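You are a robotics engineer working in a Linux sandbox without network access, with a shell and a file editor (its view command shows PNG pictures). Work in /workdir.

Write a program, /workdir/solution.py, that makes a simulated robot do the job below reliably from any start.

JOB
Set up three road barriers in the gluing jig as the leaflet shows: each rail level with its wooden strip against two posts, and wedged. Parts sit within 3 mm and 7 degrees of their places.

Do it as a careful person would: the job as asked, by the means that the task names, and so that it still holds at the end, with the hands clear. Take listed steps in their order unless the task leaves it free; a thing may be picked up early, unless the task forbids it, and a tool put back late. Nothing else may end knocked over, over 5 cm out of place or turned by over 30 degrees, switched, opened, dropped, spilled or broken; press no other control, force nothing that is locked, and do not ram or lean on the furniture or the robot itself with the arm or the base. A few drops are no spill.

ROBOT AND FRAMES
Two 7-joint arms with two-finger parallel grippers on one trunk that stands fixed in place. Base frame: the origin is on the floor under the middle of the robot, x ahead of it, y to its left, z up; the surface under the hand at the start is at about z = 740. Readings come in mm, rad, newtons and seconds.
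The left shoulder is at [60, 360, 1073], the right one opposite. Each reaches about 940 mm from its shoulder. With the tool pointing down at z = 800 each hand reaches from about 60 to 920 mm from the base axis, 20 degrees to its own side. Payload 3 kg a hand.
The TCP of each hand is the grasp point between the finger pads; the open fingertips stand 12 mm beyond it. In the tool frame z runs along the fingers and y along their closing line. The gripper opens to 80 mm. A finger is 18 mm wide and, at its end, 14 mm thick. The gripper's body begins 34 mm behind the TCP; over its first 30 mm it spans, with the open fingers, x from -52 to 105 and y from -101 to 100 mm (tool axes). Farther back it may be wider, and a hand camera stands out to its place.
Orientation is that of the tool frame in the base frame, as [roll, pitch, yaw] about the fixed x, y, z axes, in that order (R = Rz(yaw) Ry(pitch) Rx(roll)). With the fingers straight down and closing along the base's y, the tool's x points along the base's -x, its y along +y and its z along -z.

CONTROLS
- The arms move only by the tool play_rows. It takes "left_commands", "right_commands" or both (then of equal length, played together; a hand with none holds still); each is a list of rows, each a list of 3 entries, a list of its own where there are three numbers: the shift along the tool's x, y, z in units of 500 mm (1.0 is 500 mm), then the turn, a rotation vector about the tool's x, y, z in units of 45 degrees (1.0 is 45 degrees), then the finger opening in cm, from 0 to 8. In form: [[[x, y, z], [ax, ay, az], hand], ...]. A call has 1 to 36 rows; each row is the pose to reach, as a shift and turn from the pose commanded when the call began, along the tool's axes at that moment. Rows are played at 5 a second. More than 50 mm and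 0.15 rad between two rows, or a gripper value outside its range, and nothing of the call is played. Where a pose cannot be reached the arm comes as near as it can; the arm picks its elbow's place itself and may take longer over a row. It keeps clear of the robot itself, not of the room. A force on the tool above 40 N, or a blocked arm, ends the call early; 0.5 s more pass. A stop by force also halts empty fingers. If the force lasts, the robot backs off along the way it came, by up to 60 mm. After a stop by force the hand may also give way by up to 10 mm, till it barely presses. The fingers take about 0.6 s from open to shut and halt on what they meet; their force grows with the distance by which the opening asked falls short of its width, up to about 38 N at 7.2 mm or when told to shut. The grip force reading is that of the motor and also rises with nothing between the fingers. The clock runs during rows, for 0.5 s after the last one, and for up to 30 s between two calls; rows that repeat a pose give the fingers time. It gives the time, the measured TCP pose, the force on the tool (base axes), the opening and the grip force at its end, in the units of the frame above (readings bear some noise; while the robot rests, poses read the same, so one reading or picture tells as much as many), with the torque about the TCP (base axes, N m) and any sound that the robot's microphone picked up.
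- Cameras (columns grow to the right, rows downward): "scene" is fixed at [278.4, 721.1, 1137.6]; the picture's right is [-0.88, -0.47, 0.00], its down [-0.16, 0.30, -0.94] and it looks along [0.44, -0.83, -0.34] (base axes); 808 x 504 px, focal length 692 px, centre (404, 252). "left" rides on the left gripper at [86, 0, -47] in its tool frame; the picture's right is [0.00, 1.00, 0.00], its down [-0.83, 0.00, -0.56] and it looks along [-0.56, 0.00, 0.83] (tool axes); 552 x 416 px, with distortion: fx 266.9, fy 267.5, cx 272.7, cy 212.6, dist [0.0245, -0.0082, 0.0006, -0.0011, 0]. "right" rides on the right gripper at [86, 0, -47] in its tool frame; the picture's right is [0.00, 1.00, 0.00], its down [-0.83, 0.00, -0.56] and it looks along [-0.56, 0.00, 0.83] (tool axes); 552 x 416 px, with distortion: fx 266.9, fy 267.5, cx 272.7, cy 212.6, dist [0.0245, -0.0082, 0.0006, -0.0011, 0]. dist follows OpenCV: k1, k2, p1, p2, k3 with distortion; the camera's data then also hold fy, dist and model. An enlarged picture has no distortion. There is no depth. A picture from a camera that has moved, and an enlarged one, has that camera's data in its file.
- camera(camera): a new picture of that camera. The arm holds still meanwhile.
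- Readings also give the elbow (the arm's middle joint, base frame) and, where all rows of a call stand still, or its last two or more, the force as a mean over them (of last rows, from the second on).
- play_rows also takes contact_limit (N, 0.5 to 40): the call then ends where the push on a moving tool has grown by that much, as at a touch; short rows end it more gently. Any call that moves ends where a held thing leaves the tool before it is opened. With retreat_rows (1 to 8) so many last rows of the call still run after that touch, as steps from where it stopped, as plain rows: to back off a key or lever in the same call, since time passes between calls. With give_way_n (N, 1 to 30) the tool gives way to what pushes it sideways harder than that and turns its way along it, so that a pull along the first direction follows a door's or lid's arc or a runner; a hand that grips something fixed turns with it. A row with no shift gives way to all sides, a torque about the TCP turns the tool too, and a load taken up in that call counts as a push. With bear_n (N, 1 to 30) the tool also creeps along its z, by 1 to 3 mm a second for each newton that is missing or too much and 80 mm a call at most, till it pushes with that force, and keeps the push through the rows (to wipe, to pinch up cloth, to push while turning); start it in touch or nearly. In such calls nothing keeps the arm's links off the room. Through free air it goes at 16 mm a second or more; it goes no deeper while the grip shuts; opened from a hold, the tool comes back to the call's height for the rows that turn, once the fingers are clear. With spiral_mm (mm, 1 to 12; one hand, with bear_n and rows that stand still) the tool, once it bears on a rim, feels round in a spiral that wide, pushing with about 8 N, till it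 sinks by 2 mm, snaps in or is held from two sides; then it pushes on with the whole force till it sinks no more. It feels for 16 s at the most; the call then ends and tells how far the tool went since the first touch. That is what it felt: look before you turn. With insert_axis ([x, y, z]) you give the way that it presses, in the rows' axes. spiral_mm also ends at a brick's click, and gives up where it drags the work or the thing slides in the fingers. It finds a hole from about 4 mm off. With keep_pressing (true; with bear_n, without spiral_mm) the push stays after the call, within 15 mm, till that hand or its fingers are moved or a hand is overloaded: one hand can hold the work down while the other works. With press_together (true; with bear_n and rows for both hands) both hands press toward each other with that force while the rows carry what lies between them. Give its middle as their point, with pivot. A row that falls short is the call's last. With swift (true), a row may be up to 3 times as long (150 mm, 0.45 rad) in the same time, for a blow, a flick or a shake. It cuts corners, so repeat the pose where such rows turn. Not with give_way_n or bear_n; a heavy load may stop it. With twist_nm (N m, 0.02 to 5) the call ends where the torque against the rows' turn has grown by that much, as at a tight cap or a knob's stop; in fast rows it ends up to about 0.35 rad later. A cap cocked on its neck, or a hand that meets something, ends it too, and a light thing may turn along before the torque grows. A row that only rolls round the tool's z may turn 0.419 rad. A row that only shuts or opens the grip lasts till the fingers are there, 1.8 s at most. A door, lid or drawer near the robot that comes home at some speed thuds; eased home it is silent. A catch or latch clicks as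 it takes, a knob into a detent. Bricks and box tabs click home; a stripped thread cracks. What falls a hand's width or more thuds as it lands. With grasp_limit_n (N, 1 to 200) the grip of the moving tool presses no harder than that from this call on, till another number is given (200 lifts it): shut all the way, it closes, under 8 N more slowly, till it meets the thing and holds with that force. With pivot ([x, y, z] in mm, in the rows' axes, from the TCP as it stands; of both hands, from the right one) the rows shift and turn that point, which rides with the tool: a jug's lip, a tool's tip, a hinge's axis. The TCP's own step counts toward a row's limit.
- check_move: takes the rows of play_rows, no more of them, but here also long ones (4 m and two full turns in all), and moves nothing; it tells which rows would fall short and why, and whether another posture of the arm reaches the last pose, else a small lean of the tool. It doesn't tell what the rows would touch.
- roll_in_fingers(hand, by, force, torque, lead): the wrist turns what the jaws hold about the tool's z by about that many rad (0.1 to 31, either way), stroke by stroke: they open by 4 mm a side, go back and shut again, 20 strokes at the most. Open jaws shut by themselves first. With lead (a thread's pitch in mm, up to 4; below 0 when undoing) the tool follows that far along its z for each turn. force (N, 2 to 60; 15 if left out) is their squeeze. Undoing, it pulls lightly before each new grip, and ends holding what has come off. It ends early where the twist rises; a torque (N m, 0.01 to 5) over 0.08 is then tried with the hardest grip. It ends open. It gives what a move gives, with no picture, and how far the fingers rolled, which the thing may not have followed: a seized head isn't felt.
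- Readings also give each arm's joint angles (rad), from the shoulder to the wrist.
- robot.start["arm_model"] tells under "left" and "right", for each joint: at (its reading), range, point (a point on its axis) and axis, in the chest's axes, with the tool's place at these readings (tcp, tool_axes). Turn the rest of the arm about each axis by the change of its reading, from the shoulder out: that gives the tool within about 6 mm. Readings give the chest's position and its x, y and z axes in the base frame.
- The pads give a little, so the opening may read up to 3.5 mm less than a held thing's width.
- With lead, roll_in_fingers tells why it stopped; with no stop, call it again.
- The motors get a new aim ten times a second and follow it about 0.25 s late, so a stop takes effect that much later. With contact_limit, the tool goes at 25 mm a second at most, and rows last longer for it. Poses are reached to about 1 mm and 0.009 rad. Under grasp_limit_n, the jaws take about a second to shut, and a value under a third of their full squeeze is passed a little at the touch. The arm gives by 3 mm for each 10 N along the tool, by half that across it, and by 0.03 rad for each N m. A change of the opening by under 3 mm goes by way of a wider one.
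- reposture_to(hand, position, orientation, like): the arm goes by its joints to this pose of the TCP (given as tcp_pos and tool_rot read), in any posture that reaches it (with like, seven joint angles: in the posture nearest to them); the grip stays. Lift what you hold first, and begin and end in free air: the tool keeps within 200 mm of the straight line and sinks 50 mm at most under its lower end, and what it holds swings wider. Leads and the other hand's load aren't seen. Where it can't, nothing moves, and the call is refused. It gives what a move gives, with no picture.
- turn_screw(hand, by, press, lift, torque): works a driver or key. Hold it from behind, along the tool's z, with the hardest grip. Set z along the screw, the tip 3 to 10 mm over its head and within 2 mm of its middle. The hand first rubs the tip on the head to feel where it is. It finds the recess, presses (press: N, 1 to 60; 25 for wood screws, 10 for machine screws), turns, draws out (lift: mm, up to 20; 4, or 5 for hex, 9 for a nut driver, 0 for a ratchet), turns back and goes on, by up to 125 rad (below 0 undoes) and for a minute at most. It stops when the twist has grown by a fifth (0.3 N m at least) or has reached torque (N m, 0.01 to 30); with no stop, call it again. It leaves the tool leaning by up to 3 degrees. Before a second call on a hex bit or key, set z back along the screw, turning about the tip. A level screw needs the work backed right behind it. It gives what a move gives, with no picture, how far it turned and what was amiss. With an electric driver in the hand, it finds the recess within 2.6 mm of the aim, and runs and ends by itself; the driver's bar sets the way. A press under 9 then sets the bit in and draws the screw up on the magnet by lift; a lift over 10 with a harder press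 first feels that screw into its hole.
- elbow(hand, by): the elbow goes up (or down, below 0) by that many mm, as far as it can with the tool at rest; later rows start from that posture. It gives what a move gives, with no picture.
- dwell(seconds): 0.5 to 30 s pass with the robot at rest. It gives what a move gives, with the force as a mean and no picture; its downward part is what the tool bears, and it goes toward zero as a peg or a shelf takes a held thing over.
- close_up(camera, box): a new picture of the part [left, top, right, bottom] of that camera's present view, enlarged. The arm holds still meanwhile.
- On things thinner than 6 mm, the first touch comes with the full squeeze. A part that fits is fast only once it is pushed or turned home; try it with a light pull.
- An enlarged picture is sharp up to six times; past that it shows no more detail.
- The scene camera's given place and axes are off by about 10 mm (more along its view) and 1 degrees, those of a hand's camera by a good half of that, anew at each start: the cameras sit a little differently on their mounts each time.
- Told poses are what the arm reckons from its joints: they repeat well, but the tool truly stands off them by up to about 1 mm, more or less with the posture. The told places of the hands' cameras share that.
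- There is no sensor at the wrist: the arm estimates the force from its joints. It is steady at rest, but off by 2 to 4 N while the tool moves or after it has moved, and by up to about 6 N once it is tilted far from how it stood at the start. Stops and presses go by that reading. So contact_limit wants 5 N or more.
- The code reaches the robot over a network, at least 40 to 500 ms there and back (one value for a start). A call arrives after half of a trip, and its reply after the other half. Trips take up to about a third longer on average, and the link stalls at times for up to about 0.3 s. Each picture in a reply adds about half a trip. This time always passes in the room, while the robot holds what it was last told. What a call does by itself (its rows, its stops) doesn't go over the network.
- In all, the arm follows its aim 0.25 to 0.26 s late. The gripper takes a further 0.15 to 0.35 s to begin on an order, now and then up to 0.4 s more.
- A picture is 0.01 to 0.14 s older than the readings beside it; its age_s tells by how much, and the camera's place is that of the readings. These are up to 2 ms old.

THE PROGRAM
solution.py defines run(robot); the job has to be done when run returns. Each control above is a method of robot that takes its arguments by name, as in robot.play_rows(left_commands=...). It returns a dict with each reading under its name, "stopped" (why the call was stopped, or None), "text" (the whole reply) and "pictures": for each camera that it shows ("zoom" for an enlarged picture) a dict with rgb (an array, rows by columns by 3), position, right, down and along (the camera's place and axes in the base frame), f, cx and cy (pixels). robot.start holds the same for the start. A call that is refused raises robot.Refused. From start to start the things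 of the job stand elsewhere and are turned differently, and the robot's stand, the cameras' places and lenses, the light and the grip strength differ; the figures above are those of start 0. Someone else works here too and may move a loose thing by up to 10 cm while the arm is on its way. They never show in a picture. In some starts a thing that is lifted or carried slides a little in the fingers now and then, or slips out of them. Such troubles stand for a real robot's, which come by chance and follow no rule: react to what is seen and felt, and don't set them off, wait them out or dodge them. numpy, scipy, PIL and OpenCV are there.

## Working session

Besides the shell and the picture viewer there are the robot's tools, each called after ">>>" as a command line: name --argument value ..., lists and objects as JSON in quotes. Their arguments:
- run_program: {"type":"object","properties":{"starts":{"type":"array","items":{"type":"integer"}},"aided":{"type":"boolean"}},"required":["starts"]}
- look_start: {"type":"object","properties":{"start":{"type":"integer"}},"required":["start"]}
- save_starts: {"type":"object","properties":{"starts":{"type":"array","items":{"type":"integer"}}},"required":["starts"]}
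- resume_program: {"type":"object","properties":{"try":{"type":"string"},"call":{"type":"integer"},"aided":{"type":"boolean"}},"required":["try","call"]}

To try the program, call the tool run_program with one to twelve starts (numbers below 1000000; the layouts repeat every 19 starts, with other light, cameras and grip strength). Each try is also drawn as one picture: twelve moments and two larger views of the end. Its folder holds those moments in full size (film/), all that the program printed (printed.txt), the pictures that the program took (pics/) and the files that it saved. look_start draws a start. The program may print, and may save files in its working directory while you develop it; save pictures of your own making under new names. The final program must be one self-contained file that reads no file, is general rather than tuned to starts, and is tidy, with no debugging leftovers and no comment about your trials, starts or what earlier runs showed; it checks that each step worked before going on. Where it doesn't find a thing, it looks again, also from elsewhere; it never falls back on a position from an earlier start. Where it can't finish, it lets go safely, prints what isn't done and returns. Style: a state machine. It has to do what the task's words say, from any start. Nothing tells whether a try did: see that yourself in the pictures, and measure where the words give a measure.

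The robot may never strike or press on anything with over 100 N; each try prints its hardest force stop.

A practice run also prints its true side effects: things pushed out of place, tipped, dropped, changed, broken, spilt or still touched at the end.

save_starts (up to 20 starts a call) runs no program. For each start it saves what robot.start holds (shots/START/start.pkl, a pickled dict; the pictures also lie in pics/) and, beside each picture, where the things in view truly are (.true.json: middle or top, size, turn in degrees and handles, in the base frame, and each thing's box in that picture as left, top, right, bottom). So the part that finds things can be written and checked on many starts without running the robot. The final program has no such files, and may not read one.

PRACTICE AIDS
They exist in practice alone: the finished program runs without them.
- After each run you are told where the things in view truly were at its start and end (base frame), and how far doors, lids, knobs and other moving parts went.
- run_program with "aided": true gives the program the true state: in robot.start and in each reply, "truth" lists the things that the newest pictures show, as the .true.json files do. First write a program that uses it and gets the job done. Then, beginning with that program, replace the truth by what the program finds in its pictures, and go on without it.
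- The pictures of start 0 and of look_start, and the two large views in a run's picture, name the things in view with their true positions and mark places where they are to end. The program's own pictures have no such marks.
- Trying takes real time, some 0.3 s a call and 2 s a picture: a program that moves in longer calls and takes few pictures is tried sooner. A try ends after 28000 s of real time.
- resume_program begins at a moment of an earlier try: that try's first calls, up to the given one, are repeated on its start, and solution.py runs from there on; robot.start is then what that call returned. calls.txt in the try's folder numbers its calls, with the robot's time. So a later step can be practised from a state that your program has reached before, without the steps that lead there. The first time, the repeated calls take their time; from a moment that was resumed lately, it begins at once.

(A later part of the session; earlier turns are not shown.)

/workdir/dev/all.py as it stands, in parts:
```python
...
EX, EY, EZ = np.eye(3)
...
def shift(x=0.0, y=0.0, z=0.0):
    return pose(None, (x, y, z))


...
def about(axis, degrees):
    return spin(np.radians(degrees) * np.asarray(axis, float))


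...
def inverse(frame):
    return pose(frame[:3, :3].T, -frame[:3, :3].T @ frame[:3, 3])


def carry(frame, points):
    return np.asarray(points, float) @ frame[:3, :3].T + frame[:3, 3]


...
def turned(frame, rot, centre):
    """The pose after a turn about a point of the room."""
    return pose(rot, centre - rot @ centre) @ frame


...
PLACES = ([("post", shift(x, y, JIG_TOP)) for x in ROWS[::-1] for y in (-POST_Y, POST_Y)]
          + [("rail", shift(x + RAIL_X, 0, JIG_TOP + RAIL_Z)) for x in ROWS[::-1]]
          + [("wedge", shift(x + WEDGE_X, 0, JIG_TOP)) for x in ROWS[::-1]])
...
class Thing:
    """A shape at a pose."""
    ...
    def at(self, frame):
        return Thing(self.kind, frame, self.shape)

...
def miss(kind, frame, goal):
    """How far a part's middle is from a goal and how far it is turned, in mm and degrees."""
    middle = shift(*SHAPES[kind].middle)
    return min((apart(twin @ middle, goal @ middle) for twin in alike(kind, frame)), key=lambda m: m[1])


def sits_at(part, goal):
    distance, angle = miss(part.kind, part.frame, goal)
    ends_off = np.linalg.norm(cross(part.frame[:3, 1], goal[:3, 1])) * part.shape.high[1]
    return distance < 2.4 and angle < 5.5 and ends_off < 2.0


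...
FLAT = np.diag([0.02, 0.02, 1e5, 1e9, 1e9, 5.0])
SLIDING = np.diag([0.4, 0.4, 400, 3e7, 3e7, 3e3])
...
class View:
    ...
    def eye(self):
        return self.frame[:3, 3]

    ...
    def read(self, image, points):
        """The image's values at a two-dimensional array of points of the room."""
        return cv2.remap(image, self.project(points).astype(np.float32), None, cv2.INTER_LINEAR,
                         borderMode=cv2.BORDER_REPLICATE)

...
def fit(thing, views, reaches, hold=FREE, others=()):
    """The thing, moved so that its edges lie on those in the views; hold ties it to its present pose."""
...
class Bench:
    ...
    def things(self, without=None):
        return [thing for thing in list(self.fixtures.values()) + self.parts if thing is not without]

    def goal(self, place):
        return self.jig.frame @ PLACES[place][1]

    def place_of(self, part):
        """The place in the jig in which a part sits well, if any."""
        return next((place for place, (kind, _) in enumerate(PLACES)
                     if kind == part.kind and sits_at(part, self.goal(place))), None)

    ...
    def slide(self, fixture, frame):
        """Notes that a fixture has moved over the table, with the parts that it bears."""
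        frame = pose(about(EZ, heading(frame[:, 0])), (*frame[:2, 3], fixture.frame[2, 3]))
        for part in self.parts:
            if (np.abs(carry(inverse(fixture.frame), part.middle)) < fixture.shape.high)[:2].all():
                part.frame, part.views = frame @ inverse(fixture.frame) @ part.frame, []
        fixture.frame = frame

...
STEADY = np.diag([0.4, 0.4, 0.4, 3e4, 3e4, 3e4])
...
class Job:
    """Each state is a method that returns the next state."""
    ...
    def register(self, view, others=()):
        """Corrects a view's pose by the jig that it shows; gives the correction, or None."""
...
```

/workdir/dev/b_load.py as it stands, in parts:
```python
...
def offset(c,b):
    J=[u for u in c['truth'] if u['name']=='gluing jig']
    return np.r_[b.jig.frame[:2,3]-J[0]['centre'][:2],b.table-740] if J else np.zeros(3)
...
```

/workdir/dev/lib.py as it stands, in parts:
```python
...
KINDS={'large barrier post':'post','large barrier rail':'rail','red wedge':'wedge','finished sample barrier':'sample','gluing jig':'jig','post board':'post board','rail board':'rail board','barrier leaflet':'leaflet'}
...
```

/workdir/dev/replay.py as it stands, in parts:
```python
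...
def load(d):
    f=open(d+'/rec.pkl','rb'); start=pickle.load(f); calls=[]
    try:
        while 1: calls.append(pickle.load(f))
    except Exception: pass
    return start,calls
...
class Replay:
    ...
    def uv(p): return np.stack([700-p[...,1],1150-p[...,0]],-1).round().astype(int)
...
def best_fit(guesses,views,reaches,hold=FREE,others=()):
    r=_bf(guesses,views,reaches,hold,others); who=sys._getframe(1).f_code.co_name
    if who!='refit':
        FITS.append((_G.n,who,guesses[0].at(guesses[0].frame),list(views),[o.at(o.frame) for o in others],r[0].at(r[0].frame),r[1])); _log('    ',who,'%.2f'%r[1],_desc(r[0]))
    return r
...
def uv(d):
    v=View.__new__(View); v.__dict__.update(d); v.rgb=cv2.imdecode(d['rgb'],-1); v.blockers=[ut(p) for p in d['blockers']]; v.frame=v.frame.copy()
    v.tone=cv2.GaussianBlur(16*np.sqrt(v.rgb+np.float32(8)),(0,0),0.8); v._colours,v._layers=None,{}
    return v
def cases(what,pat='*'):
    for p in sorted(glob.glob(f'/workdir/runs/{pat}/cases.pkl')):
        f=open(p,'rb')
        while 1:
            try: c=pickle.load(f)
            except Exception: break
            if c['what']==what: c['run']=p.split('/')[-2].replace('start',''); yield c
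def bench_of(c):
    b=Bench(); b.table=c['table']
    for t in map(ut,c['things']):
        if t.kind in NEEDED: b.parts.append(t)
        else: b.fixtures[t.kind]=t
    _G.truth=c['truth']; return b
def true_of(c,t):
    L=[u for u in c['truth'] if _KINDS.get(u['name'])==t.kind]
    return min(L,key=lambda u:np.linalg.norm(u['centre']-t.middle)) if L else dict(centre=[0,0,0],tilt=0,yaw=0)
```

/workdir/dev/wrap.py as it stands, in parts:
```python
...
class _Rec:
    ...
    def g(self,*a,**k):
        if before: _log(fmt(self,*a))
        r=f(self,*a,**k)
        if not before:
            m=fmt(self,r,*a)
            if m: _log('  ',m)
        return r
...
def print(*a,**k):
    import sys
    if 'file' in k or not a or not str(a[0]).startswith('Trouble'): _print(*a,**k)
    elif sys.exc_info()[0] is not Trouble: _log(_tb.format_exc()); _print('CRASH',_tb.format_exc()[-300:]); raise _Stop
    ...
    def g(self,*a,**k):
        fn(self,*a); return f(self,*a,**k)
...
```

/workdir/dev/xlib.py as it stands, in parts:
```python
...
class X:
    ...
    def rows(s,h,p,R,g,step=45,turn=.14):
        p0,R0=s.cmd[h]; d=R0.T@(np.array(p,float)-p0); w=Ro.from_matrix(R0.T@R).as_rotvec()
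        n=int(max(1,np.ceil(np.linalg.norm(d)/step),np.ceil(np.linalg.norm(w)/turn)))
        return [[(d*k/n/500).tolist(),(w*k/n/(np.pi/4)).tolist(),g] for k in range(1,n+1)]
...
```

```bash
cd /workdir; cat dev/wrap.py; cat dev/brief.sh dev/states.sh dev/ed.py; cat dev/replay.py | head -80
```

```text
# ======== development harness
import pickle as _pk, time as _tm, traceback as _tb, zlib as _zl
np.set_printoptions(suppress=True, precision=2, linewidth=220)
_KINDS={'large barrier post':'post','large barrier rail':'rail','red wedge':'wedge','finished sample barrier':'sample','gluing jig':'jig','post board':'post board','rail board':'rail board','barrier leaflet':'leaflet'}
class _Stop(BaseException): pass
class _G: f=None; n=0; t0=0; truth=[]; job=None; t=0
def _log(*a): print('%3d %4.0f'%(_G.n,_tm.time()-_G.t0),*a,file=_G.f,flush=True)
def _desc(t):
    if t is None: return 'None'
    s='%s %s tilt %.1f yaw %.1f'%(t.kind,t.middle.round(1),tilt(t.frame),heading(t.frame[:,1])-90)
    c=[(np.linalg.norm(np.array(u['centre'])-t.middle),i) for i,u in enumerate(_G.truth) if _KINDS.get(u['name'])==t.kind]
    if c:
        u=_G.truth[min(c)[1]]; s+=' | true d %.1f tilt %s yaw %s'%(min(c)[0],u['tilt'],u['yaw']+90)
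    return s
class _Rec:
    def __init__(s,r):
        s.r=r; s.start=r.start; s.Refused=r.Refused; s.f=open('rec.pkl','wb'); _pk.dump(dict(r.start),s.f); _G.truth=r.start.get('truth',[])
    def __getattr__(s,name):
        def call(**k):
            out=getattr(s.r,name)(**k); _G.n+=1; _G.truth=out.get('truth',_G.truth)
            o=dict(out); o['pictures']={c:dict(p,rgb=cv2.imencode('.png',p['rgb'])[1]) for c,p in out.get('pictures',{}).items()}
            _pk.dump((name,k,o),s.f); s.f.flush()
            if out.get('stopped') and 'as was asked' not in out['stopped']: _log('STOP',out['stopped'][:110])
            if name=='elbow': _log('ELBOW',k['hand'],out[k['hand']+'_elbow'],np.round(out[k['hand']+'_joint angles'],1),np.round(out[k['hand']+'_tcp_pos']))
            for l in out.get('text','').split('\n'):
                if 'sound' in l or 'short' in l or 'reach' in l: _log('SAID',l[:160])
            return out
        return call
def _hook(cls,name,fmt,before=False):
    f=getattr(cls,name)
    def g(self,*a,**k):
        if before: _log(fmt(self,*a))
        r=f(self,*a,**k)
        if not before:
            m=fmt(self,r,*a)
            if m: _log('  ',m)
        return r
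    g.__name__=name; setattr(cls,name,g)
def _state(n):
    def fmt(self):
        if n==STOP_AT: raise _Stop
        p=self.plan
        return n.upper()+(' %s %s cost %.0f grip %s w%.0f open %.0f lean %.0f place %s goal %s%s'%(p.hand,_desc(p.part),p.cost,p.grip.frame[:3,3].round(0),p.grip.width,p.opening,180-tilt(p.part.frame@p.grip.frame),p.place,p.goal[:3,3].round(0),' HANDOVER' if p.taker else '') if n=='fetch' else '')
    return fmt
for _n in 'calibrate find_fixtures survey search choose fetch hand_over set_down set_in verify inspect recover take_stock put_away unload finish'.split(): _hook(Job,_n,_state(_n),True)
_bf=best_fit
def best_fit(guesses,views,*a,**k):
    r=_bf(guesses,views,*a,**k)
    import sys
    who=sys._getframe(1).f_code.co_name
    if who not in('refit',) and not(who=='look_over_jig' and r[1]<.1) and not(who=='sight_jig' and r[1]>.6): _log('    ',who,'%.2f'%r[1],_desc(r[0]),'moved %.1f %.1f'%miss(r[0].kind,r[0].frame,guesses[0].frame))
    return r
_hook(Bench,'recognise',lambda s,r,kind,v,p,*a:'recognise %s at %s: %.2f %s'%(kind,p.mean(0).round(),r[1],_desc(r[0])))
_hook(Job,'recheck',lambda s,r,h,p:'recheck %s %.2f %s'%(r,judge(p,p.views[-1:],s.bench.things(p))[0],_desc(p)))
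_hook(Rig,'feel',lambda s,r,h,g,l:'feel %s %s short %s F %s w %.1f'%(h,r and s.readings['stopped'][:60],(s.reading(h)-g[-1])[:3,3].round(1),s.force(h),s.width(h)))
_hook(Rig,'shut',lambda s,r,h:'shut %s -> %.1f F %s grip %s'%(h,s.width(h),s.force(h),s.readings[h+'_grasp_force']))
_hook(Rig,'untwist',lambda s,r,h:'untwist %s q %s off %.1f %.1f'%(h,np.round(s.readings[h+'_joint angles'],1),*apart(s.aims[h],UNTWIST_AT[h])))
_hook(Job,'settle_doubts',lambda s:'   doubts '+'; '.join(_desc(p) for p in s.bench.parts if p.doubtful),True)
_ti=Trouble.__init__
def _tinit(s,m): _log('TROUBLE',m); _ti(s,m)
Trouble.__init__=_tinit
MOST_TROUBLES=10
_print=print
def print(*a,**k):
    import sys
    if 'file' in k or not a or not str(a[0]).startswith('Trouble'): _print(*a,**k)
    elif sys.exc_info()[0] is not Trouble: _log(_tb.format_exc()); _print('CRASH',_tb.format_exc()[-300:]); raise _Stop
def run(robot):
    _G.f=open('log.txt','w'); _G.t0=_tm.time(); job=_G.job=Job(_Rec(robot))
    try: job.run()
    except _Stop: pass
    except Exception: _log(_tb.format_exc()); print('CRASH',_tb.format_exc()[-300:])
    for t in job.bench.things(): _log('END',_desc(t),job.bench.place_of(t))
    for h,m in job.rig.mounts.items(): _log('mount',h,m[:3,3],np.degrees(rotvec(m[:3,:3])))
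    print('real s',round(_tm.time()-_G.t0),'troubles',job.troubles,'wall',round(job.bench.wall))
# ---- cases for offline benchmarks
_CASES=[None]
def _pt(t): return (t.kind,t.frame.copy())
def _pv(v): return dict(hand=v.hand,cast=v.cast,blockers=[_pt(t) for t in v.blockers],rgb=cv2.imencode('.png',v.rgb)[1],f=v.f,centre=v.centre,size=v.size,told=v.told,frame=v.frame.copy(),tool=v.tool.copy())
def _case(what,job,**k):
    if _CASES[0] is None: _CASES[0]=open('cases.pkl','wb')
    if _CASES[0]: _pk.dump(dict(k,what=what,n=_G.n,truth=_G.truth,table=job.bench.table,things=[_pt(t) for t in job.bench.things()]),_CASES[0]); _CASES[0].flush()
def _tap(name,fn):
    f=getattr(Job,name)
    def g(self,*a,**k):
        fn(self,*a); return f(self,*a,**k)
    g.__name__=name; setattr(Job,name,g)
_tap('measure_load',lambda s,views:_case('load',s,views=[_pv(v) for v in views],load=_pt(s.load)))
_z=Rig.zoom
def _zoom(self,hand,points,*a):
    import sys
    v=_z(self,hand,points,*a); fr=sys._getframe(1); who=fr.f_code.co_name; L=fr.f_locals
    if who=='recheck': _case(who,_G.job,views=[_pv(v)],index=_G.job.bench.things().index(L['part']),old=[_pv(u) for u in L['part'].views[-2:]])
    if who=='make_out': _case(who,_G.job,views=[_pv(v)],patch=points,kinds=L['kinds'])
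    if who=='look_over_jig': _case(who,_G.job,views=[_pv(v)])
    return v
Rig.zoom=_zoom
def _clock(s):
    if _tm.time()-_G.t0>1700: _print('DEV TIME LIMIT'); raise _Stop
_tap('choose',_clock); _tap('recover',_clock)
#!/bin/bash
# brief.sh runs/xxx [from] [to] : log without the chatter
awk -v a=${2:-0} -v b=${3:-99999} '$1+0>=a && $1+0<=b || $1!~/^[0-9]+$/' $1/log.txt | grep -v -E 'register 0\.[6-9]|sight_j|END|mount|CHOOSE|VERIFY|SET_IN' | sed -E 's/stopped in row ([0-9]+) \([a-z ]+\): the force on the tool changed */TOUCH\1 /; s/ +/ /g; s/\[ /[/g; s/ \]/]/g' | cut -c1-200
#!/bin/bash
for d in "$@"; do echo "== $d"; grep -E '^ *[0-9]+ +[0-9]+ (FETCH|TROUBLE|SURVEY|SEARCH|INSPECT|UNLOAD|PUT|STOP|SAID|Traceback)' $d/log.txt | sed -E 's/ +/ /g; s/\[ /[/g; s/ \]/]/g; s/\.[0-9]?([] ])/\1/g; s/ tilt [0-9]+ yaw [-0-9]+ cost/ cost/; s/ goal \[[^]]*\]//; s/\| true //; s/^ ?([0-9]+) [0-9]+ /\1 /; s/FETCH //; s/ tilt 0 yaw -?[0-9]+//; s/ grip .* open/ open/; s/ lean 0//' | cut -c1-150; done
def sub(f,*pairs):
    import glob
    p=glob.glob(f'/workdir/src/{f}_*.py')[0] if len(f)==1 else f
    s=open(p).read()
    for a,b in zip(pairs[::2],pairs[1::2]):
        assert s.count(a)==1,(s.count(a),a)
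        s=s.replace(a,b)
    open(p,'w').write(s)
def between(f,a,b,new):
    import glob
    p=glob.glob(f'/workdir/src/{f}_*.py')[0]; s=open(p).read()
    assert s.count(a)==1,(s.count(a),a)
    i=s.index(a); j=s.index(b,i+1); open(p,'w').write(s[:i]+new+s[j:])
"""replay a recorded run: exec this, then job=replay('runs/xxx', upto=N); hooks log to /tmp/replay.txt"""
exec(open('/workdir/dev/lib.py').read())
STOP_AT=''
exec(compile(open('/workdir/dev/wrap.py').read(),'/workdir/dev/wrap.py','exec'))
def load(d):
    f=open(d+'/rec.pkl','rb'); start=pickle.load(f); calls=[]
    try:
        while 1: calls.append(pickle.load(f))
    except Exception: pass
    return start,calls
def decode(o): return dict(o,pictures={c:dict(p,rgb=cv2.imdecode(p['rgb'],-1)) for c,p in o['pictures'].items()})
class Replay:
    class Refused(Exception): pass
    def __init__(s,d,upto): s.start,s.calls=load(d); s.upto=min(upto,len(s.calls)); _G.n=0; _G.truth=s.start.get('truth',[])
    def __getattr__(s,name):
        def call(**k):
            if _G.n>=s.upto: raise _Stop
            n,k0,o=s.calls[_G.n]
            if n!=name: print('diverged at',_G.n,n,name); raise _Stop
            _G.n+=1; _G.truth=o.get('truth',_G.truth)
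            return decode(o)
        return call
def replay(d,upto=99999,out='/tmp/replay.txt'):
    _G.f=open(out,'w'); _G.t0=time.time(); job=_G.job=Job(Replay(d,upto))
    try: job.run()
    except _Stop: pass
    return job
import copy
def save(job,name):
    r=job.rig.robot; job.rig.robot=None; pickle.dump(job,open(f'/tmp/{name}.job','wb')); job.rig.robot=r
def restore(name): return pickle.load(open(f'/tmp/{name}.job','rb'))
def crop(v,im,P,half=70):
    c=v.project(np.array(P,float)).round().astype(int); h2=half*3//4
    c=np.clip(c,(half,h2),v.size-(half,h2)); return cv2.resize(im[c[1]-h2:c[1]+h2,c[0]-half:c[0]+half],(552,416),interpolation=cv2.INTER_CUBIC)
def plan_map(job,things=(),size=1.0):
    """top view: cloth heights and things"""
    b=job.bench; W,H=1400,900; im=np.full((H,W,3),255,np.uint8)
    def uv(p): return np.stack([700-p[...,1],1150-p[...,0]],-1).round().astype(int)
    c=b.cloth[np.argsort(b.cloth[:,2])]
    for p in c:
        col=cv2.applyColorMap(np.uint8([[(p[2]-b.table)/170*255]]),cv2.COLORMAP_JET)[0,0][::-1].tolist(); u=uv(p)
        cv2.rectangle(im,tuple(u-4),tuple(u+3),col,-1)
    for t in b.things()+list(things):
        u=uv(carry(t.frame,t.shape.points if len(t.shape.points)>150 else t.shape.skin)); u=u[(u>=0).all(1)&(u<(W,H)).all(1)]; im[u[:,1],u[:,0]]=0
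    return im
FITS=[]
_bf2=best_fit
def best_fit(guesses,views,reaches,hold=FREE,others=()):
    r=_bf(guesses,views,reaches,hold,others); who=sys._getframe(1).f_code.co_name
    if who!='refit':
        FITS.append((_G.n,who,guesses[0].at(guesses[0].frame),list(views),[o.at(o.frame) for o in others],r[0].at(r[0].frame),r[1])); _log('    ',who,'%.2f'%r[1],_desc(r[0]))
    return r
def keep_fits(name,ns):
    F=[f for f in FITS if f[0] in ns]
    for f in F:
        for v in f[3]: v._layers={}
    pickle.dump(F,open(f'/tmp/{name}.fits','wb'))
def get_fits(name):
    F=pickle.load(open(f'/tmp/{name}.fits','rb'))
    for f in F:
        for t in [f[2],f[5]]+f[4]: t.shape=SHAPES[t.kind]
        for v in f[3]: v._colours=None
    return F
def quiet():
    global best_fit
    best_fit=_bf; _G.f=open('/tmp/quiet.txt','w')
_CASES[0]=False
_SH=dict(SHAPES,finger=FINGER,gripper=GRIPPER)
def ut(p): return Thing(p[0],p[1].copy(),_SH[p[0]])
def uv(d):
    v=View.__new__(View); v.__dict__.update(d); v.rgb=cv2.imdecode(d['rgb'],-1); v.blockers=[ut(p) for p in d['blockers']]; v.frame=v.frame.copy()
    v.tone=cv2.GaussianBlur(16*np.sqrt(v.rgb+np.float32(8)),(0,0),0.8); v._colours,v._layers=None,{}
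    return v
def cases(what,pat='*'):
    for p in sorted(glob.glob(f'/workdir/runs/{pat}/cases.pkl')):
        f=open(p,'rb')
        while 1:
            try: c=pickle.load(f)
            except Exception: break
            if c['what']==what: c['run']=p.split('/')[-2].replace('start',''); yield c
```

```bash
cd /workdir; dev/brief.sh runs/017_start8 385 450 | cut -c1-220 | head -90
```

```text
385 527 look_over_jig 0.75 jig [639.4 -69.8 766.] tilt 0.0 yaw 0.3 | true d 3.0 tilt 0 yaw 0.0 moved 0.7 0.1
390 533 look_over_jig 0.77 jig [640.2 -69.1 765.6] tilt 0.0 yaw 0.2 | true d 2.8 tilt 0 yaw 0.0 moved 0.5 0.1
390 534 look_over_jig 0.70 post [716. -139. 776.6] tilt 0.2 yaw 0.3 | true d 1.1 tilt 0 yaw 0.0 moved 0.6 0.2
390 534 look_over_jig 0.74 post [715.3 0.4 777.] tilt 0.2 yaw 0.2 | true d 1.3 tilt 0 yaw 180.0 moved 1.1 0.2
390 534 look_over_jig 0.71 post [652.2 -139.7 776.2] tilt 0.1 yaw 0.2 | true d 0.4 tilt 0 yaw 0.0 moved 0.4 0.1
390 534 look_over_jig 0.64 post [651.5 0.4 776.7] tilt 0.3 yaw 0.2 | true d 1.0 tilt 0 yaw 180.0 moved 0.7 0.3
390 534 look_over_jig 0.76 post [587.8 -139.8 776.2] tilt 0.0 yaw 0.1 | true d 0.3 tilt 0 yaw 0.0 moved 0.4 0.1
390 534 look_over_jig 0.73 post [587.8 0.1 776.4] tilt 0.4 yaw 0.5 | true d 0.4 tilt 0 yaw 0.0 moved 0.5 0.6
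390 534 look_over_jig 0.86 rail [701.1 -69. 784.4] tilt 0.2 yaw 0.3 | true d 0.5 tilt 0 yaw 0.0 moved 0.5 0.2
390 534 look_over_jig 0.78 rail [637.2 -69.2 784.9] tilt 0.5 yaw 0.3 | true d 1.0 tilt 1 yaw 0.0 moved 0.9 0.5
390 537 FETCH right rail [477.2 -261. 743.3] tilt 90.0 yaw -3.7 | true d 1.0 tilt 90 yaw -4.0 cost 51 grip [9. -38. 0.] w21 open 35 lean 0 place 8 goal [573. -70. 784.] HANDOVER
393 540 untwist right q [0. -0. 0.1 2.1 0. 1. -0.4] off 0.3 0.2
395 542 update 0.87 rail [477.4 -263.1 743.3] tilt 90.0 yaw -3.7 | true d 1.2 tilt 90 yaw -4.0 moved 2.0 0.0
395 542 recheck True 0.82 rail [477.4 -263.1 743.3] tilt 90.0 yaw -3.7 | true d 1.2 tilt 90 yaw -4.0
397 545 STOP stopped in row 8 (right hand): the force on the tool passed its limit at 40 N (the readings are from after the
397 545 feel right stopped in row 8 (right hand): the force on the tool passed short [-0.1 0.1 2.8] F [-1.8 0.5 1.5] w 35.3
399 547 shut right -> 19.8 F [-2.6 -0.5 1.4] grip 20.8
400 548 feel right False short [-1.1 -0.1 -0.3] F [-2.3 1.1 1.2] w 19.8
401 549 HAND_OVER
404 553 tried 0.75 rail [463.4 -6.5 894.3] tilt 45.3 yaw 0.4 | true d 10.5 tilt 45 yaw 0.0 moved 9.4 0.3
404 553 tried 0.75 rail [463.4 -6.5 894.3] tilt 45.3 yaw 0.4 | true d 10.5 tilt 45 yaw 0.0 moved 0.0 0.0
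404 554 tried 0.77 rail [463.7 2.1 894.8] tilt 44.9 yaw 2.2 | true d 2.1 tilt 45 yaw 0.0 moved 0.9 0.0
404 554 tried 0.55 rail [464.1 9.3 895.2] tilt 45.2 yaw -11.1 | true d 5.5 tilt 45 yaw 0.0 moved 0.8 0.5
404 554 tried 0.58 rail [464.3 8. 895.2] tilt 45.3 yaw -6.5 | true d 4.4 tilt 45 yaw 0.0 moved 0.5 0.2
404 554 tried 0.77 rail [464. 5.4 894.9] tilt 45.4 yaw -1.0 | true d 1.9 tilt 45 yaw 0.0 moved 1.6 1.8
404 554 tried 0.49 rail [463.2 -2.5 894.1] tilt 45.3 yaw 0.7 | true d 6.5 tilt 45 yaw 0.0 moved 7.9 1.9
404 554 tried 0.46 rail [462.8 -2.5 893.4] tilt 45.3 yaw 2.0 | true d 6.5 tilt 45 yaw 0.0 moved 6.9 2.0
404 554 tried 0.63 rail [456.5 1.3 886.3] tilt 45.4 yaw 6.2 | true d 10.4 tilt 45 yaw 0.0 moved 1.5 0.7
404 554 tried 0.20 rail [450.8 -5.5 879.8] tilt 45.5 yaw 10.2 | true d 21.0 tilt 45 yaw 0.0 moved 6.5 1.0
409 561 tried 0.65 rail [465.3 -34.8 896.5] tilt 44.7 yaw 2.0 | true d 38.9 tilt 45 yaw 0.0 moved 37.1 0.3
409 562 tried 0.67 rail [465.4 -38.4 896.6] tilt 44.7 yaw 2.0 | true d 42.5 tilt 45 yaw 0.0 moved 3.6 0.0
409 562 tried 0.63 rail [462.1 -1.9 893.] tilt 45.1 yaw 0.7 | true d 6.1 tilt 45 yaw 0.0 moved 6.3 0.6
409 562 tried 0.25 rail [464.9 8.9 895.7] tilt 44.6 yaw -9.9 | true d 5.5 tilt 45 yaw 0.0 moved 0.3 1.1
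409 562 tried 0.28 rail [466.7 6.3 897.1] tilt 44.9 yaw -4.4 | true d 5.4 tilt 45 yaw 0.0 moved 0.5 0.9
409 562 tried 0.63 rail [462.2 0.8 893.] tilt 45.2 yaw 0.7 | true d 3.4 tilt 45 yaw 0.0 moved 3.6 1.1
409 562 tried 0.63 rail [462.2 -2. 892.9] tilt 45.1 yaw 0.7 | true d 6.2 tilt 45 yaw 0.0 moved 5.8 0.8
409 562 tried 0.34 rail [463.3 -36.4 893.7] tilt 45.0 yaw 4.4 | true d 40.4 tilt 45 yaw 0.0 moved 37.8 0.7
409 563 tried 0.14 rail [454.8 -5.5 883.9] tilt 45.0 yaw 8.7 | true d 16.1 tilt 45 yaw 0.0 moved 5.8 0.6
409 563 tried 0.26 rail [446.3 -3.7 876.3] tilt 45.0 yaw 13.2 | true d 25.5 tilt 45 yaw 0.0 moved 0.9 0.1
411 566 feel left False short [0. -0.3 -0.7] F [-0.8 -0.2 1.] w 24.2
413 569 shut left -> 6.2 F [-1.2 0.2 0.6] grip 11.0
422 580 tried 0.85 rail [572.6 -66.7 901.2] tilt 0.2 yaw -0.0 | true d 0.9 tilt 0 yaw 0.0 moved 2.8 0.3
422 581 tried 0.88 rail [572.8 -65.8 901.] tilt 0.2 yaw 0.2 | true d 0.3 tilt 0 yaw 0.0 moved 0.9 0.0
422 581 tried 0.88 rail [572.8 -65.8 901.] tilt 0.4 yaw 0.2 | true d 0.3 tilt 0 yaw 0.0 moved 0.5 0.0
422 581 tried 0.23 rail [572.2 -74.9 896.5] tilt 16.9 yaw 0.2 | true d 10.0 tilt 0 yaw 0.0 moved 2.0 0.3
422 581 tried 0.43 rail [571.9 -67.5 893.4] tilt 8.1 yaw 0.3 | true d 7.8 tilt 0 yaw 0.0 moved 2.3 1.2
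422 581 tried 0.70 rail [572.7 -65.8 899.] tilt 1.8 yaw 0.3 | true d 2.0 tilt 0 yaw 0.0 moved 2.3 1.6
422 582 tried 0.88 rail [572.8 -65.8 900.9] tilt 0.3 yaw 0.2 | true d 0.3 tilt 0 yaw 0.0 moved 1.9 0.8
422 582 tried 0.59 rail [572.8 -66. 896.2] tilt 3.3 yaw 0.1 | true d 4.8 tilt 0 yaw 0.0 moved 0.6 0.5
422 582 tried 0.43 rail [572.4 -43.7 892.4] tilt 11.4 yaw -0.4 | true d 23.9 tilt 0 yaw 0.0 moved 38.6 0.9
422 582 tried 0.50 rail [572.7 -69.5 875.6] tilt 19.3 yaw 0.2 | true d 25.7 tilt 0 yaw 0.0 moved 3.2 0.2
423 587 feel left False short [0.5 0.2 -0.2] F [0.4 -0.3 0.5] w 6.2
425 589 tried 0.84 rail [572.2 -69.6 804.3] tilt 0.1 yaw 0.3 | true d 0.5 tilt 0 yaw 0.0 moved 0.1 0.0
426 591 feel left TOUCH4 short [0.2 0.4 1.6] F [0.3 -0.2 1.2] w 6.2
427 592 register 0.52 jig [639.8 -68.9 765.4] tilt 0.0 yaw 0.2 | true d 2.7 tilt 0 yaw 0.0 moved 0.5 0.0
427 592 register 0.59 jig [637.9 -68.6 764.7] tilt 0.0 yaw 0.2 | true d 3.0 tilt 0 yaw 0.0 moved 2.1 0.0
428 593 tried 0.82 rail [573.9 -67.7 783.1] tilt 0.5 yaw 0.4 | true d 1.9 tilt 1 yaw 0.0 moved 1.8 0.0
429 596 feel left False short [-0.5 0. -0.3] F [0.7 -0.7 0.5] w 6.2
430 597 register 0.53 jig [639.4 -68.9 765.3] tilt 0.1 yaw 0.2 | true d 2.6 tilt 0 yaw 0.0 moved 0.8 0.1
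431 598 tried 0.84 rail [572.4 -69.2 824.5] tilt 0.3 yaw 0.4 | true d 0.7 tilt 0 yaw 0.0 moved 1.8 0.0
432 600 feel left False short [0.4 -0.2 0.1] F [1.4 0.1 0.9] w 6.2
433 600 register 0.55 jig [639.2 -69. 765.1] tilt 0.1 yaw 0.3 | true d 2.5 tilt 0 yaw 0.0 moved 0.9 0.1
434 602 tried 0.86 rail [572.1 -69.9 804.6] tilt 0.3 yaw 0.3 | true d 0.6 tilt 1 yaw 0.0 moved 0.2 0.0
435 604 feel left TOUCH4 short [-0. -0.8 1.7] F [1. -0.7 1.1] w 6.2
437 606 tried 0.76 rail [573.1 -67.4 783.7] tilt 0.8 yaw 0.7 | true d 2.7 tilt 1 yaw 0.0 moved 2.8 0.6
437 607 tried 0.78 rail [573.3 -67.3 783.6] tilt 1.0 yaw 0.9 | true d 2.8 tilt 1 yaw 0.0 moved 0.3 0.0
437 607 tried 0.76 rail [573.1 -67.3 783.8] tilt 0.8 yaw 0.7 | true d 2.7 tilt 1 yaw 0.0 moved 2.8 0.2
437 607 tried 0.29 rail [571.9 -72. 781.2] tilt 15.1 yaw 0.3 | true d 3.6 tilt 1 yaw 0.0 moved 1.5 0.0
437 607 tried 0.49 rail [571.9 -64.4 780.1] tilt 9.1 yaw 0.6 | true d 6.9 tilt 1 yaw 0.0 moved 6.1 0.3
437 607 tried 0.65 rail [572.5 -70.7 784.1] tilt 1.9 yaw 0.3 | true d 0.8 tilt 1 yaw 0.0 moved 1.4 1.5
437 607 tried 0.76 rail [573. -67.3 783.7] tilt 0.6 yaw 0.7 | true d 2.7 tilt 1 yaw 0.0 moved 3.9 2.7
437 608 tried 0.65 rail [572.5 -54.9 784.5] tilt 3.7 yaw 0.0 | true d 15.1 tilt 1 yaw 0.0 moved 4.0 0.1
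437 608 tried 0.61 rail [572. -69.6 764.7] tilt 14.7 yaw 0.0 | true d 19.3 tilt 1 yaw 0.0 moved 0.9 0.0
437 608 tried 0.64 rail [572. -69. 762.5] tilt 16.2 yaw 0.0 | true d 21.5 tilt 1 yaw 0.0 moved 1.0 0.3
438 613 feel left False short [-0.1 0.5 -0.] F [-0.1 0.3 -0.6] w 6.2
439 614 register 0.54 jig [639.3 -68.9 765.3] tilt 0.1 yaw 0.2 | true d 2.7 tilt 0 yaw 0.0 moved 0.8 0.1
440 615 tried 0.77 rail [573.3 -66.7 823.] tilt 0.9 yaw 0.9 | true d 2.5 tilt 1 yaw 0.0 moved 0.5 0.0
440 616 tried 0.76 rail [573.3 -66.7 823.] tilt 0.8 yaw 0.9 | true d 2.5 tilt 1 yaw 0.0 moved 0.0 0.0
440 616 tried 0.87 rail [572.5 -69.5 823.9] tilt 0.3 yaw 0.2 | true d 0.7 tilt 1 yaw 0.0 moved 0.2 0.0
440 616 tried 0.42 rail [572.8 -73.1 830.] tilt 14.1 yaw 1.3 | true d 7.2 tilt 1 yaw 0.0 moved 5.8 0.7
440 616 tried 0.50 rail [573. -70.3 831.] tilt 8.0 yaw 0.9 | true d 7.1 tilt 1 yaw 0.0 moved 3.3 0.6
440 616 tried 0.78 rail [572.9 -67.9 822.9] tilt 0.0 yaw 0.6 | true d 1.5 tilt 1 yaw 0.0 moved 2.8 2.7
440 616 tried 0.76 rail [573.3 -66.7 822.9] tilt 0.7 yaw 0.9 | true d 2.5 tilt 1 yaw 0.0 moved 0.9 0.9
440 616 tried 0.59 rail [572.6 -67.8 820.6] tilt 4.5 yaw 0.3 | true d 3.7 tilt 1 yaw 0.0 moved 1.6 0.3
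440 617 tried 0.23 rail [572.4 -50.2 811.3] tilt 12.2 yaw 0.6 | true d 22.7 tilt 1 yaw 0.0 moved 34.1 0.7
440 617 tried 0.26 rail [572.4 -38.6 810.6] tilt 17.9 yaw 0.3 | true d 33.2 tilt 1 yaw 0.0 moved 39.2 0.5
441 619 feel left False short [0.1 -0.6 -0.1] F [1.1 0.5 0.4] w 6.2
442 620 register 0.54 jig [639.9 -69.1 766.2] tilt 0.0 yaw 0.2 | true d 3.4 tilt 0 yaw 0.0 moved 0.7 0.0
443 622 tried 0.88 rail [571.6 -70.2 804.4] tilt 0.0 yaw 0.2 | true d 0.6 tilt 0 yaw 0.0 moved 0.4 0.0
444 624 feel left False short [0.2 -0. 2.1] F [0.6 1.1 5.6] w 6.2
```

```bash
cd /workdir; cat dev/lib.py; cat dev/b_load.py; ls -la runs/*/cases.pkl | awk '{print $5,$9}'; dev/brief.sh runs/017_start7 590 597 | cut -c1-200
```

```text
import sys,glob,pickle,time,os
exec(compile(''.join(open(f).read() for f in sorted(glob.glob(os.environ.get('SRC','/workdir/src')+'/*.py'))),'/workdir/dev/all.py','exec'))
open('/workdir/dev/all.py','w').write(''.join(open(f).read() for f in sorted(glob.glob(os.environ.get('SRC','/workdir/src')+'/*.py'))))
np.set_printoptions(suppress=True,precision=2,linewidth=200)
_dense={}
def draw(v,things,txt='',col=(0,255,255)):
    im=v.rgb.copy()
    for t in things:
        if id(t.shape) not in _dense: _dense[id(t.shape)]=Shape([(s.corners,s.material) for s in t.shape.solids],.3 if t.shape.radius<120 else 1.5,30)
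        sh=_dense[id(t.shape)]
        p=sh.points[~sh.hides(sh.points,carry(inverse(t.frame),v.eye))]
        uv=v.project(carry(t.frame,p)); uv=uv[v.covers(uv,1)].round().astype(int)
        im[uv[:,1],uv[:,0]]=col
    cv2.putText(im,txt,(3,14),0,.5,(255,255,0))
    return im
def show(ims,cols=3,scale=1,out='/tmp/m.png'):
    ims=[cv2.resize(i if i.ndim==3 else np.dstack([i]*3),(int(552*scale),int(416*scale)),interpolation=cv2.INTER_AREA) for i in ims]
    while len(ims)%cols: ims.append(ims[0]*0)
    cv2.imwrite(out,np.vstack([np.hstack(ims[i:i+cols]) for i in range(0,len(ims),cols)])[...,::-1])
KINDS={'large barrier post':'post','large barrier rail':'rail','red wedge':'wedge','finished sample barrier':'sample','gluing jig':'jig','post board':'post board','rail board':'rail board','barrier leaflet':'leaflet'}
def truths(s):
    seen={}
    for d in pickle.load(open(f'/workdir/runs/006_start{s}/log.pkl','rb')):
        for t in d['truth']:
            if 'centre' in t: seen[(t['name'],tuple(round(c/4) for c in t['centre']))]=t
    return list(seen.values())
def as_thing(t):
    k=KINDS[t['name']]; R=about(EZ,t['yaw']+90); th=Thing(k,pose(R,np.array(t['centre'])-R@SHAPES[k].middle)); th.tilt=t['tilt']
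    if not t['tilt'] and k!='rail': th.frame[2,3]=t['foot_top_z'][0]
    return th
def old_mount(s,h):
    P=pickle.load(open(f'/workdir/runs/006_start{s}/cal.pk','rb')); h=h[0]
    return pose(spin(np.array([P[h+k] for k in 'abc'])/200),[P[h+k] for k in 'xyz'])
exec(open('/workdir/dev/replay.py').read()); quiet()
import collections
def offset(c,b):
    J=[u for u in c['truth'] if u['name']=='gluing jig']
    return np.r_[b.jig.frame[:2,3]-J[0]['centre'][:2],b.table-740] if J else np.zeros(3)
def bench_load(kinds=('post','rail','wedge'),pat='*',slip=False,every=1,verbose=True):
    R=collections.defaultdict(list); rng=np.random.default_rng(1); t0=time.time()
    for i,c in enumerate(cases('load',pat)):
        r=rng.uniform(-1,1,3)
        if c['load'][0] not in kinds or i%every or not c['truth']: continue
        job=Job.__new__(Job); job.bench=b=bench_of(c); job.load=ut(c['load']); V=[uv(v) for v in c['views']]
        if len(V)==2 and job.register(V[1],[job.load.at(V[0].tool@job.load.frame)]) is None: print('unregistered',c['run'],c['n'])
        if slip and len(V)==2 and job.load.at(V[0].tool@job.load.frame).bottom<b.table+(22 if job.load.kind!='rail' else 45): continue
        if slip: job.load.frame=pose(about(EY,14*r[0]),(8*r[1],0,8*r[2]))@job.load.frame
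        try: s=job.measure_load(V)
        except Trouble: print('TROUBLE',c['run'],c['n']); continue
        u=true_of(c,s); C=carry(s.frame,s.shape.corners); e=s.middle-offset(c,b)-u['centre']; t=tilt(s.frame)
        dt=min(abs(t-u['tilt']),abs(180-t-u['tilt'])); m=judge(s,V,b.things())[0]
        R[s.kind,len(V)].append((*e,np.linalg.norm(e),dt,m))
        if verbose and(np.linalg.norm(e)>2.5 or dt>3): print('  ',c['run'],c['n'],s.kind,len(V),e.round(1),round(dt,1),round(m,2))
    for k,v in sorted(R.items()):
        v=np.array(v); print(k,len(v),'bias',np.median(v[:,:3],0),'d med %.2f p90 %.2f'%tuple(np.percentile(v[:,3],[50,90])),'bad',int(((v[:,3]>2.5)|(v[:,4]>3)).sum()),'tilt p90 %.1f'%np.percentile(v[:,4],90),'merit min %.2f med %.2f'%(v[:,5].min(),np.median(v[:,5])))
    print('s',round(time.time()-t0))
def marks(v,t,reach,others=(),half=90):
    """enlarged crop with model points (cyan) and found edges (yellow)"""
    e=Edges(t,v,1.2/v.scale(t.middle)); e.keep(v.open_to(e.points,others)); off,st=e.search(reach)
    c=np.clip(v.project(t.middle).round().astype(int),(half,half*3//4),v.size-(half,half*3//4)); k=276/half
    im=crop(v,v.rgb,t.middle,half)
    for p,q,s,w in zip(v.project(e.points),v.project(e.points+off[:,None]*e.across),st,e.weights):
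        a,b=(tuple(((x-c+(half,half*3//4)+.5)*k).round().astype(int).tolist()) for x in (p,q))
        if w>.1:
            cv2.circle(im,a,1,(0,255,255),-1)
            if s>3: cv2.line(im,a,b,(255,255,0))
    return im
def err(c,b,s):
    u=true_of(c,s); C=carry(s.frame,s.shape.corners); e=s.middle-u['centre']; t=tilt(s.frame)
    return e,min(abs(t-u['tilt']),abs(180-t-u['tilt']))
def bench_recheck(kinds=('post','rail','wedge'),pat='*',verbose=True):
    """each part's state is carried from one case to the next"""
    R=collections.defaultdict(list); t0=time.time(); state={}
    for c in cases('recheck',pat):
        b=bench_of(c); p=b.things()[c['index']]
        if p.kind not in kinds or not c['truth']: continue
        v=uv(c['views'][0]); p.views=[uv(d) for d in c['old']]
        key=c['old'] and c['old'][-1]['rgb'].tobytes()[-200:]
        if key and key in state: p.frame,p.views,p.doubtful=state.pop(key)
        elif key: p.frame=b.refit(p,p.views,(2,1,.6),b.things(p))[0].frame
        ok=b.update(p,v); state[c['views'][0]['rgb'].tobytes()[-200:]]=p.frame,p.views,p.doubtful
        m,sh=judge(p,[v],b.things(p)); e,dt=err(c,b,p); d=np.linalg.norm(e)
        if sh<.3 or d>30 and ok and m>.7: continue
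        if ok: R[p.kind,bool(np.linalg.norm(v.eye-p.middle)<200)].append((*e,d,dt,m))
        if verbose and(not ok or d>3 or dt>3.5 or p.doubtful or m<.55): print('  ',c['run'],c['n'],p.kind,ok,'doubt' if p.doubtful else '',len(p.views),e.round(1),'tilt',round(tilt(p.frame)),round(dt,1),round(m,2))
    for k,v in sorted(R.items()):
        v=np.array(v); print(k,len(v),'bias',np.median(v[:,:3],0),'d med %.2f p90 %.2f'%tuple(np.percentile(v[:,3],[50,90])),'bad',int(((v[:,3]>3)|(v[:,4]>3.5)).sum()),'merit min %.2f med %.2f'%(v[:,5].min(),np.median(v[:,5])))
    print('s',round(time.time()-t0))
69237694 runs/015_start0/cases.pkl
16217109 runs/015_start1/cases.pkl
73993246 runs/015_start3/cases.pkl
76998283 runs/015_start4/cases.pkl
50574220 runs/016_start1/cases.pkl
52014070 runs/016_start5/cases.pkl
67962013 runs/016_start6/cases.pkl
110371717 runs/016_start7/cases.pkl
52565666 runs/017_start2/cases.pkl
58747221 runs/017_start5/cases.pkl
61261816 runs/017_start7/cases.pkl
51108381 runs/017_start8/cases.pkl
592 769 untwist right q [0.3 -0. -0.2 2.1 -0. 1. -0.4] off 0.3 0.5
595 772 look_over_jig 0.76 jig [639.8 -69.2 765.8] tilt 0.1 yaw 0.0 | true d 2.9 tilt 0 yaw 0.0 moved 0.4 0.1
595 772 look_over_jig 0.71 post [715.9 -138.9 776.9] tilt 0.2 yaw 0.1 | true d 0.9 tilt 0 yaw 0.0 moved 0.8 0.3
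595 772 look_over_jig 0.74 post [715.8 0.3 777.] tilt 0.2 yaw -0.1 | true d 1.1 tilt 0 yaw 180.0 moved 0.8 0.2
595 773 look_over_jig 0.69 post [651.8 -139.5 776.4] tilt 0.2 yaw -0.0 | true d 0.7 tilt 0 yaw 0.0 moved 0.3 0.2
595 773 look_over_jig 0.69 post [651.7 0.4 777.1] tilt 0.1 yaw -0.1 | true d 1.2 tilt 0 yaw 0.0 moved 0.9 0.1
595 773 look_over_jig 0.74 post [587.8 -139. 776.3] tilt 0.3 yaw 0.1 | true d 0.4 tilt 0 yaw 0.0 moved 0.4 0.3
595 773 look_over_jig 0.68 post [588.1 0.6 776.3] tilt 0.3 yaw 0.2 | true d 0.7 tilt 0 yaw 0.0 moved 0.2 0.4
595 773 look_over_jig 0.87 rail [701.2 -69.8 784.6] tilt 0.0 yaw 0.1 | true d 0.6 tilt 0 yaw 0.0 moved 0.6 0.1
595 773 look_over_jig 0.73 rail [637.3 -69.6 785.] tilt 0.2 yaw 0.0 | true d 1.1 tilt 0 yaw 0.0 moved 0.8 0.2
595 773 look_over_jig 0.64 rail [573.1 -69.5 786.9] tilt 0.9 yaw -0.1 | true d 2.9 tilt 179 yaw 180.0 moved 2.5 0.9
595 773 look_over_jig 0.86 wedge [689.9 -69.6 783.7] tilt 0.2 yaw 0.1 | true d 0.8 tilt 0 yaw 0.0 moved 0.8 0.2
595 773 look_over_jig 0.86 wedge [626.4 -69.6 784.1] tilt 0.2 yaw 0.1 | true d 1.3 tilt 0 yaw 0.0 moved 0.6 0.2
595 773 look_over_jig 0.78 wedge [562.2 -69.6 784.2] tilt 0.7 yaw 0.2 | true d 1.3 tilt 0 yaw 0.0 moved 0.8 0.8
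595 777 FETCH right wedge [562.2 -69.6 784.2] tilt 0.7 yaw 0.2 | true d 1.3 tilt 0 yaw 0.0 cost 42 grip [-7. 0. 52.] w24 open 38 lean 1 place None goal [447. 24. 740.]
597 781 update 0.95 wedge [561.5 -69.5 784.2] tilt 0.7 yaw 0.2 | true d 1.4 tilt 0 yaw 0.0 moved 0.6 0.0
597 781 recheck True 0.74 wedge [561.5 -69.5 784.2] tilt 0.7 yaw 0.2 | true d 1.4 tilt 0 yaw 0.0
```

```bash
cd /workdir; export OMP_NUM_THREADS=1; tail -12 dev/replay.py; cat > /tmp/t3.py <<'EOF'
exec(open('/workdir/dev/b_load.py').read())
C=list(cases('look_over_jig',sys.argv[1])); rows=[]
for a,c in zip(C,C[1:]):
    if a['run']!=c['run'] or c['n']-a['n']>12 or a['views'][0]['hand']!='left' or c['views'][0]['hand']!='right': continue
    job=Job.__new__(Job); job.bench=b=bench_of(c); V=[uv(a['views'][0]),uv(c['views'][0])]
    b.slide(b.jig, fit(b.jig, V, (4, 2, 1), FLAT, b.parts).frame)
    V=[v for v in V if job.register(v) is not None]
    before=b.things()
    for place,(kind,_) in enumerate(PLACES):
        others=[t for t in before if b.place_of(t)!=place]
        seat=Thing(kind,b.goal(place)); u=true_of(c,seat) if any(KINDS.get(u['name'])==kind for u in c['truth']) else None
        d=np.linalg.norm(seat.middle-offset(c,b)-u['centre']) if u else 99
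        r=[c['run'],c['n'],place,kind,d,len(V)]
        for wrong in (np.eye(4),shift(z=-4),turned(np.eye(4),about(EY if kind!='rail' else EX,6 if kind!='rail' else 3.3),np.array({'post':(-19,0,0),'rail':(0,105,0),'wedge':(0,0,0)}[kind],float))):
            s=seat.at(seat.frame@wrong)
            f,m=best_fit([s],V,(2,1,.6),STEADY/10,others); g,m2=best_fit([s],V,(1.2,.6),SLIDING,others)
            r.append((m,sits_at(f,s.frame),carry(inverse(s.frame),f.middle)-s.shape.middle,miss(kind,f.frame,s.frame)[1],m2,sits_at(g,s.frame),carry(inverse(s.frame),g.middle)-s.shape.middle))
            if d>3: break
        rows.append(r)
pickle.dump(rows,open('/tmp/loj%s.pk'%sys.argv[2],'wb'))
EOF
(python3 /tmp/t3.py '017*' a & python3 /tmp/t3.py '01[56]*' b; wait)
cat > /tmp/t4.py <<'EOF'
import pickle,numpy as np
np.set_printoptions(suppress=True,precision=2,linewidth=200)
R=sum((pickle.load(open(f'/tmp/loj{x}.pk','rb')) for x in 'ab'),[])
for k in('post','rail','wedge'):
    S=[r for r in R if r[3]==k and r[4]<=3]; E=[r for r in R if r[3]==k and r[4]>3]
    print(k,len(S),len(E),'empty merit max',np.percentile([r[6][0] for r in E],[90,99,100]),np.percentile([r[6][4] for r in E],[90,99,100]))
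    for j,n in((6,'seated'),(7,'high'),(8,'tilted')):
        a=np.array([(r[j][0],r[j][1],r[j][4],r[j][5]) for r in S],float)
        print('  ',n,'free',np.percentile(a[:,0],[0,5,50,95,100]),'ok',int(((a[:,0]>.4)*a[:,1]).sum()),'slid',np.percentile(a[:,2],[0,5,50,95,100]),'ok',int(((a[:,2]>.4)*a[:,3]).sum()),'diff',np.percentile(a[:,0]-a[:,2],[0,5,50,95,100]))
    print('   off max',np.abs([r[6][2] for r in S]).max(0),np.percentile(np.abs([r[6][2] for r in S]),95,axis=0),max(r[6][3] for r in S))
    for r in S:
        if not r[6][1] or r[6][0]<.5: print('   ',r[:3],r[5],r[6])
EOF
python3 /tmp/t4.py
```

```text
            try: c=pickle.load(f)
            except Exception: break
            if c['what']==what: c['run']=p.split('/')[-2].replace('start',''); yield c
def bench_of(c):
    b=Bench(); b.table=c['table']
    for t in map(ut,c['things']):
        if t.kind in NEEDED: b.parts.append(t)
        else: b.fixtures[t.kind]=t
    _G.truth=c['truth']; return b
def true_of(c,t):
    L=[u for u in c['truth'] if _KINDS.get(u['name'])==t.kind]
    return min(L,key=lambda u:np.linalg.norm(u['centre']-t.middle)) if L else dict(centre=[0,0,0],tilt=0,yaw=0)
post 358 62 empty merit max [0. 0. 0.] [0. 0. 0.]
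   seated free [0.64 0.67 0.73 0.78 0.81] ok 358 slid [0.63 0.67 0.72 0.78 0.8 ] ok 358 diff [-0.02 -0.    0.01  0.02  0.05]
   high free [0.47 0.51 0.59 0.78 0.81] ok 195 slid [0.48 0.51 0.56 0.64 0.68] ok 358 diff [-0.04 -0.02  0.02  0.17  0.21]
   tilted free [0.57 0.61 0.66 0.7  0.72] ok 156 slid [0.53 0.55 0.6  0.64 0.65] ok 358 diff [0.   0.02 0.06 0.1  0.13]
   off max [0.57 0.6  1.26] [0.43 0.46 0.89] 0.6323698453491745
rail 105 105 empty merit max [0. 0. 0.] [0. 0. 0.]
   seated free [0.63 0.68 0.78 0.87 0.88] ok 104 slid [0.6  0.65 0.77 0.87 0.88] ok 105 diff [-0.01  0.    0.01  0.05  0.06]
   high free [0.41 0.49 0.74 0.87 0.88] ok 4 slid [0.18 0.39 0.63 0.78 0.81] ok 57 diff [-0.22  0.03  0.09  0.26  0.66]
   tilted free [0.4  0.44 0.52 0.61 0.69] ok 81 slid [0.37 0.43 0.51 0.56 0.58] ok 104 diff [-0.08 -0.01  0.02  0.08  0.12]
   off max [0.65 0.58 2.5 ] [0.52 0.47 1.84] 1.3506155549106305
    ['017_7', 595, 8] 2 (np.float64(0.6402230864688169), np.False_, array([ 0.14, -0.17,  2.5 ]), np.float64(0.8895054914896396), np.float64(0.6197127182079487), np.True_, array([ 0.58, -0.14,  0.  ]))
wedge 36 174 empty merit max [0. 0. 0.] [0. 0. 0.]
   seated free [0.68 0.72 0.86 0.87 0.88] ok 36 slid [0.67 0.71 0.85 0.87 0.87] ok 36 diff [-0.01 -0.    0.    0.01  0.01]
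   high free [0.68 0.72 0.86 0.87 0.88] ok 0 slid [0.44 0.48 0.53 0.64 0.67] ok 36 diff [0.14 0.15 0.32 0.39 0.44]
   tilted free [0.31 0.33 0.37 0.51 0.74] ok 2 slid [0.27 0.28 0.34 0.36 0.38] ok 0 diff [-0.03  0.    0.02  0.22  0.4 ]
   off max [0.85 0.41 0.68] [0.79 0.36 0.6 ] 0.8026860973353536
```

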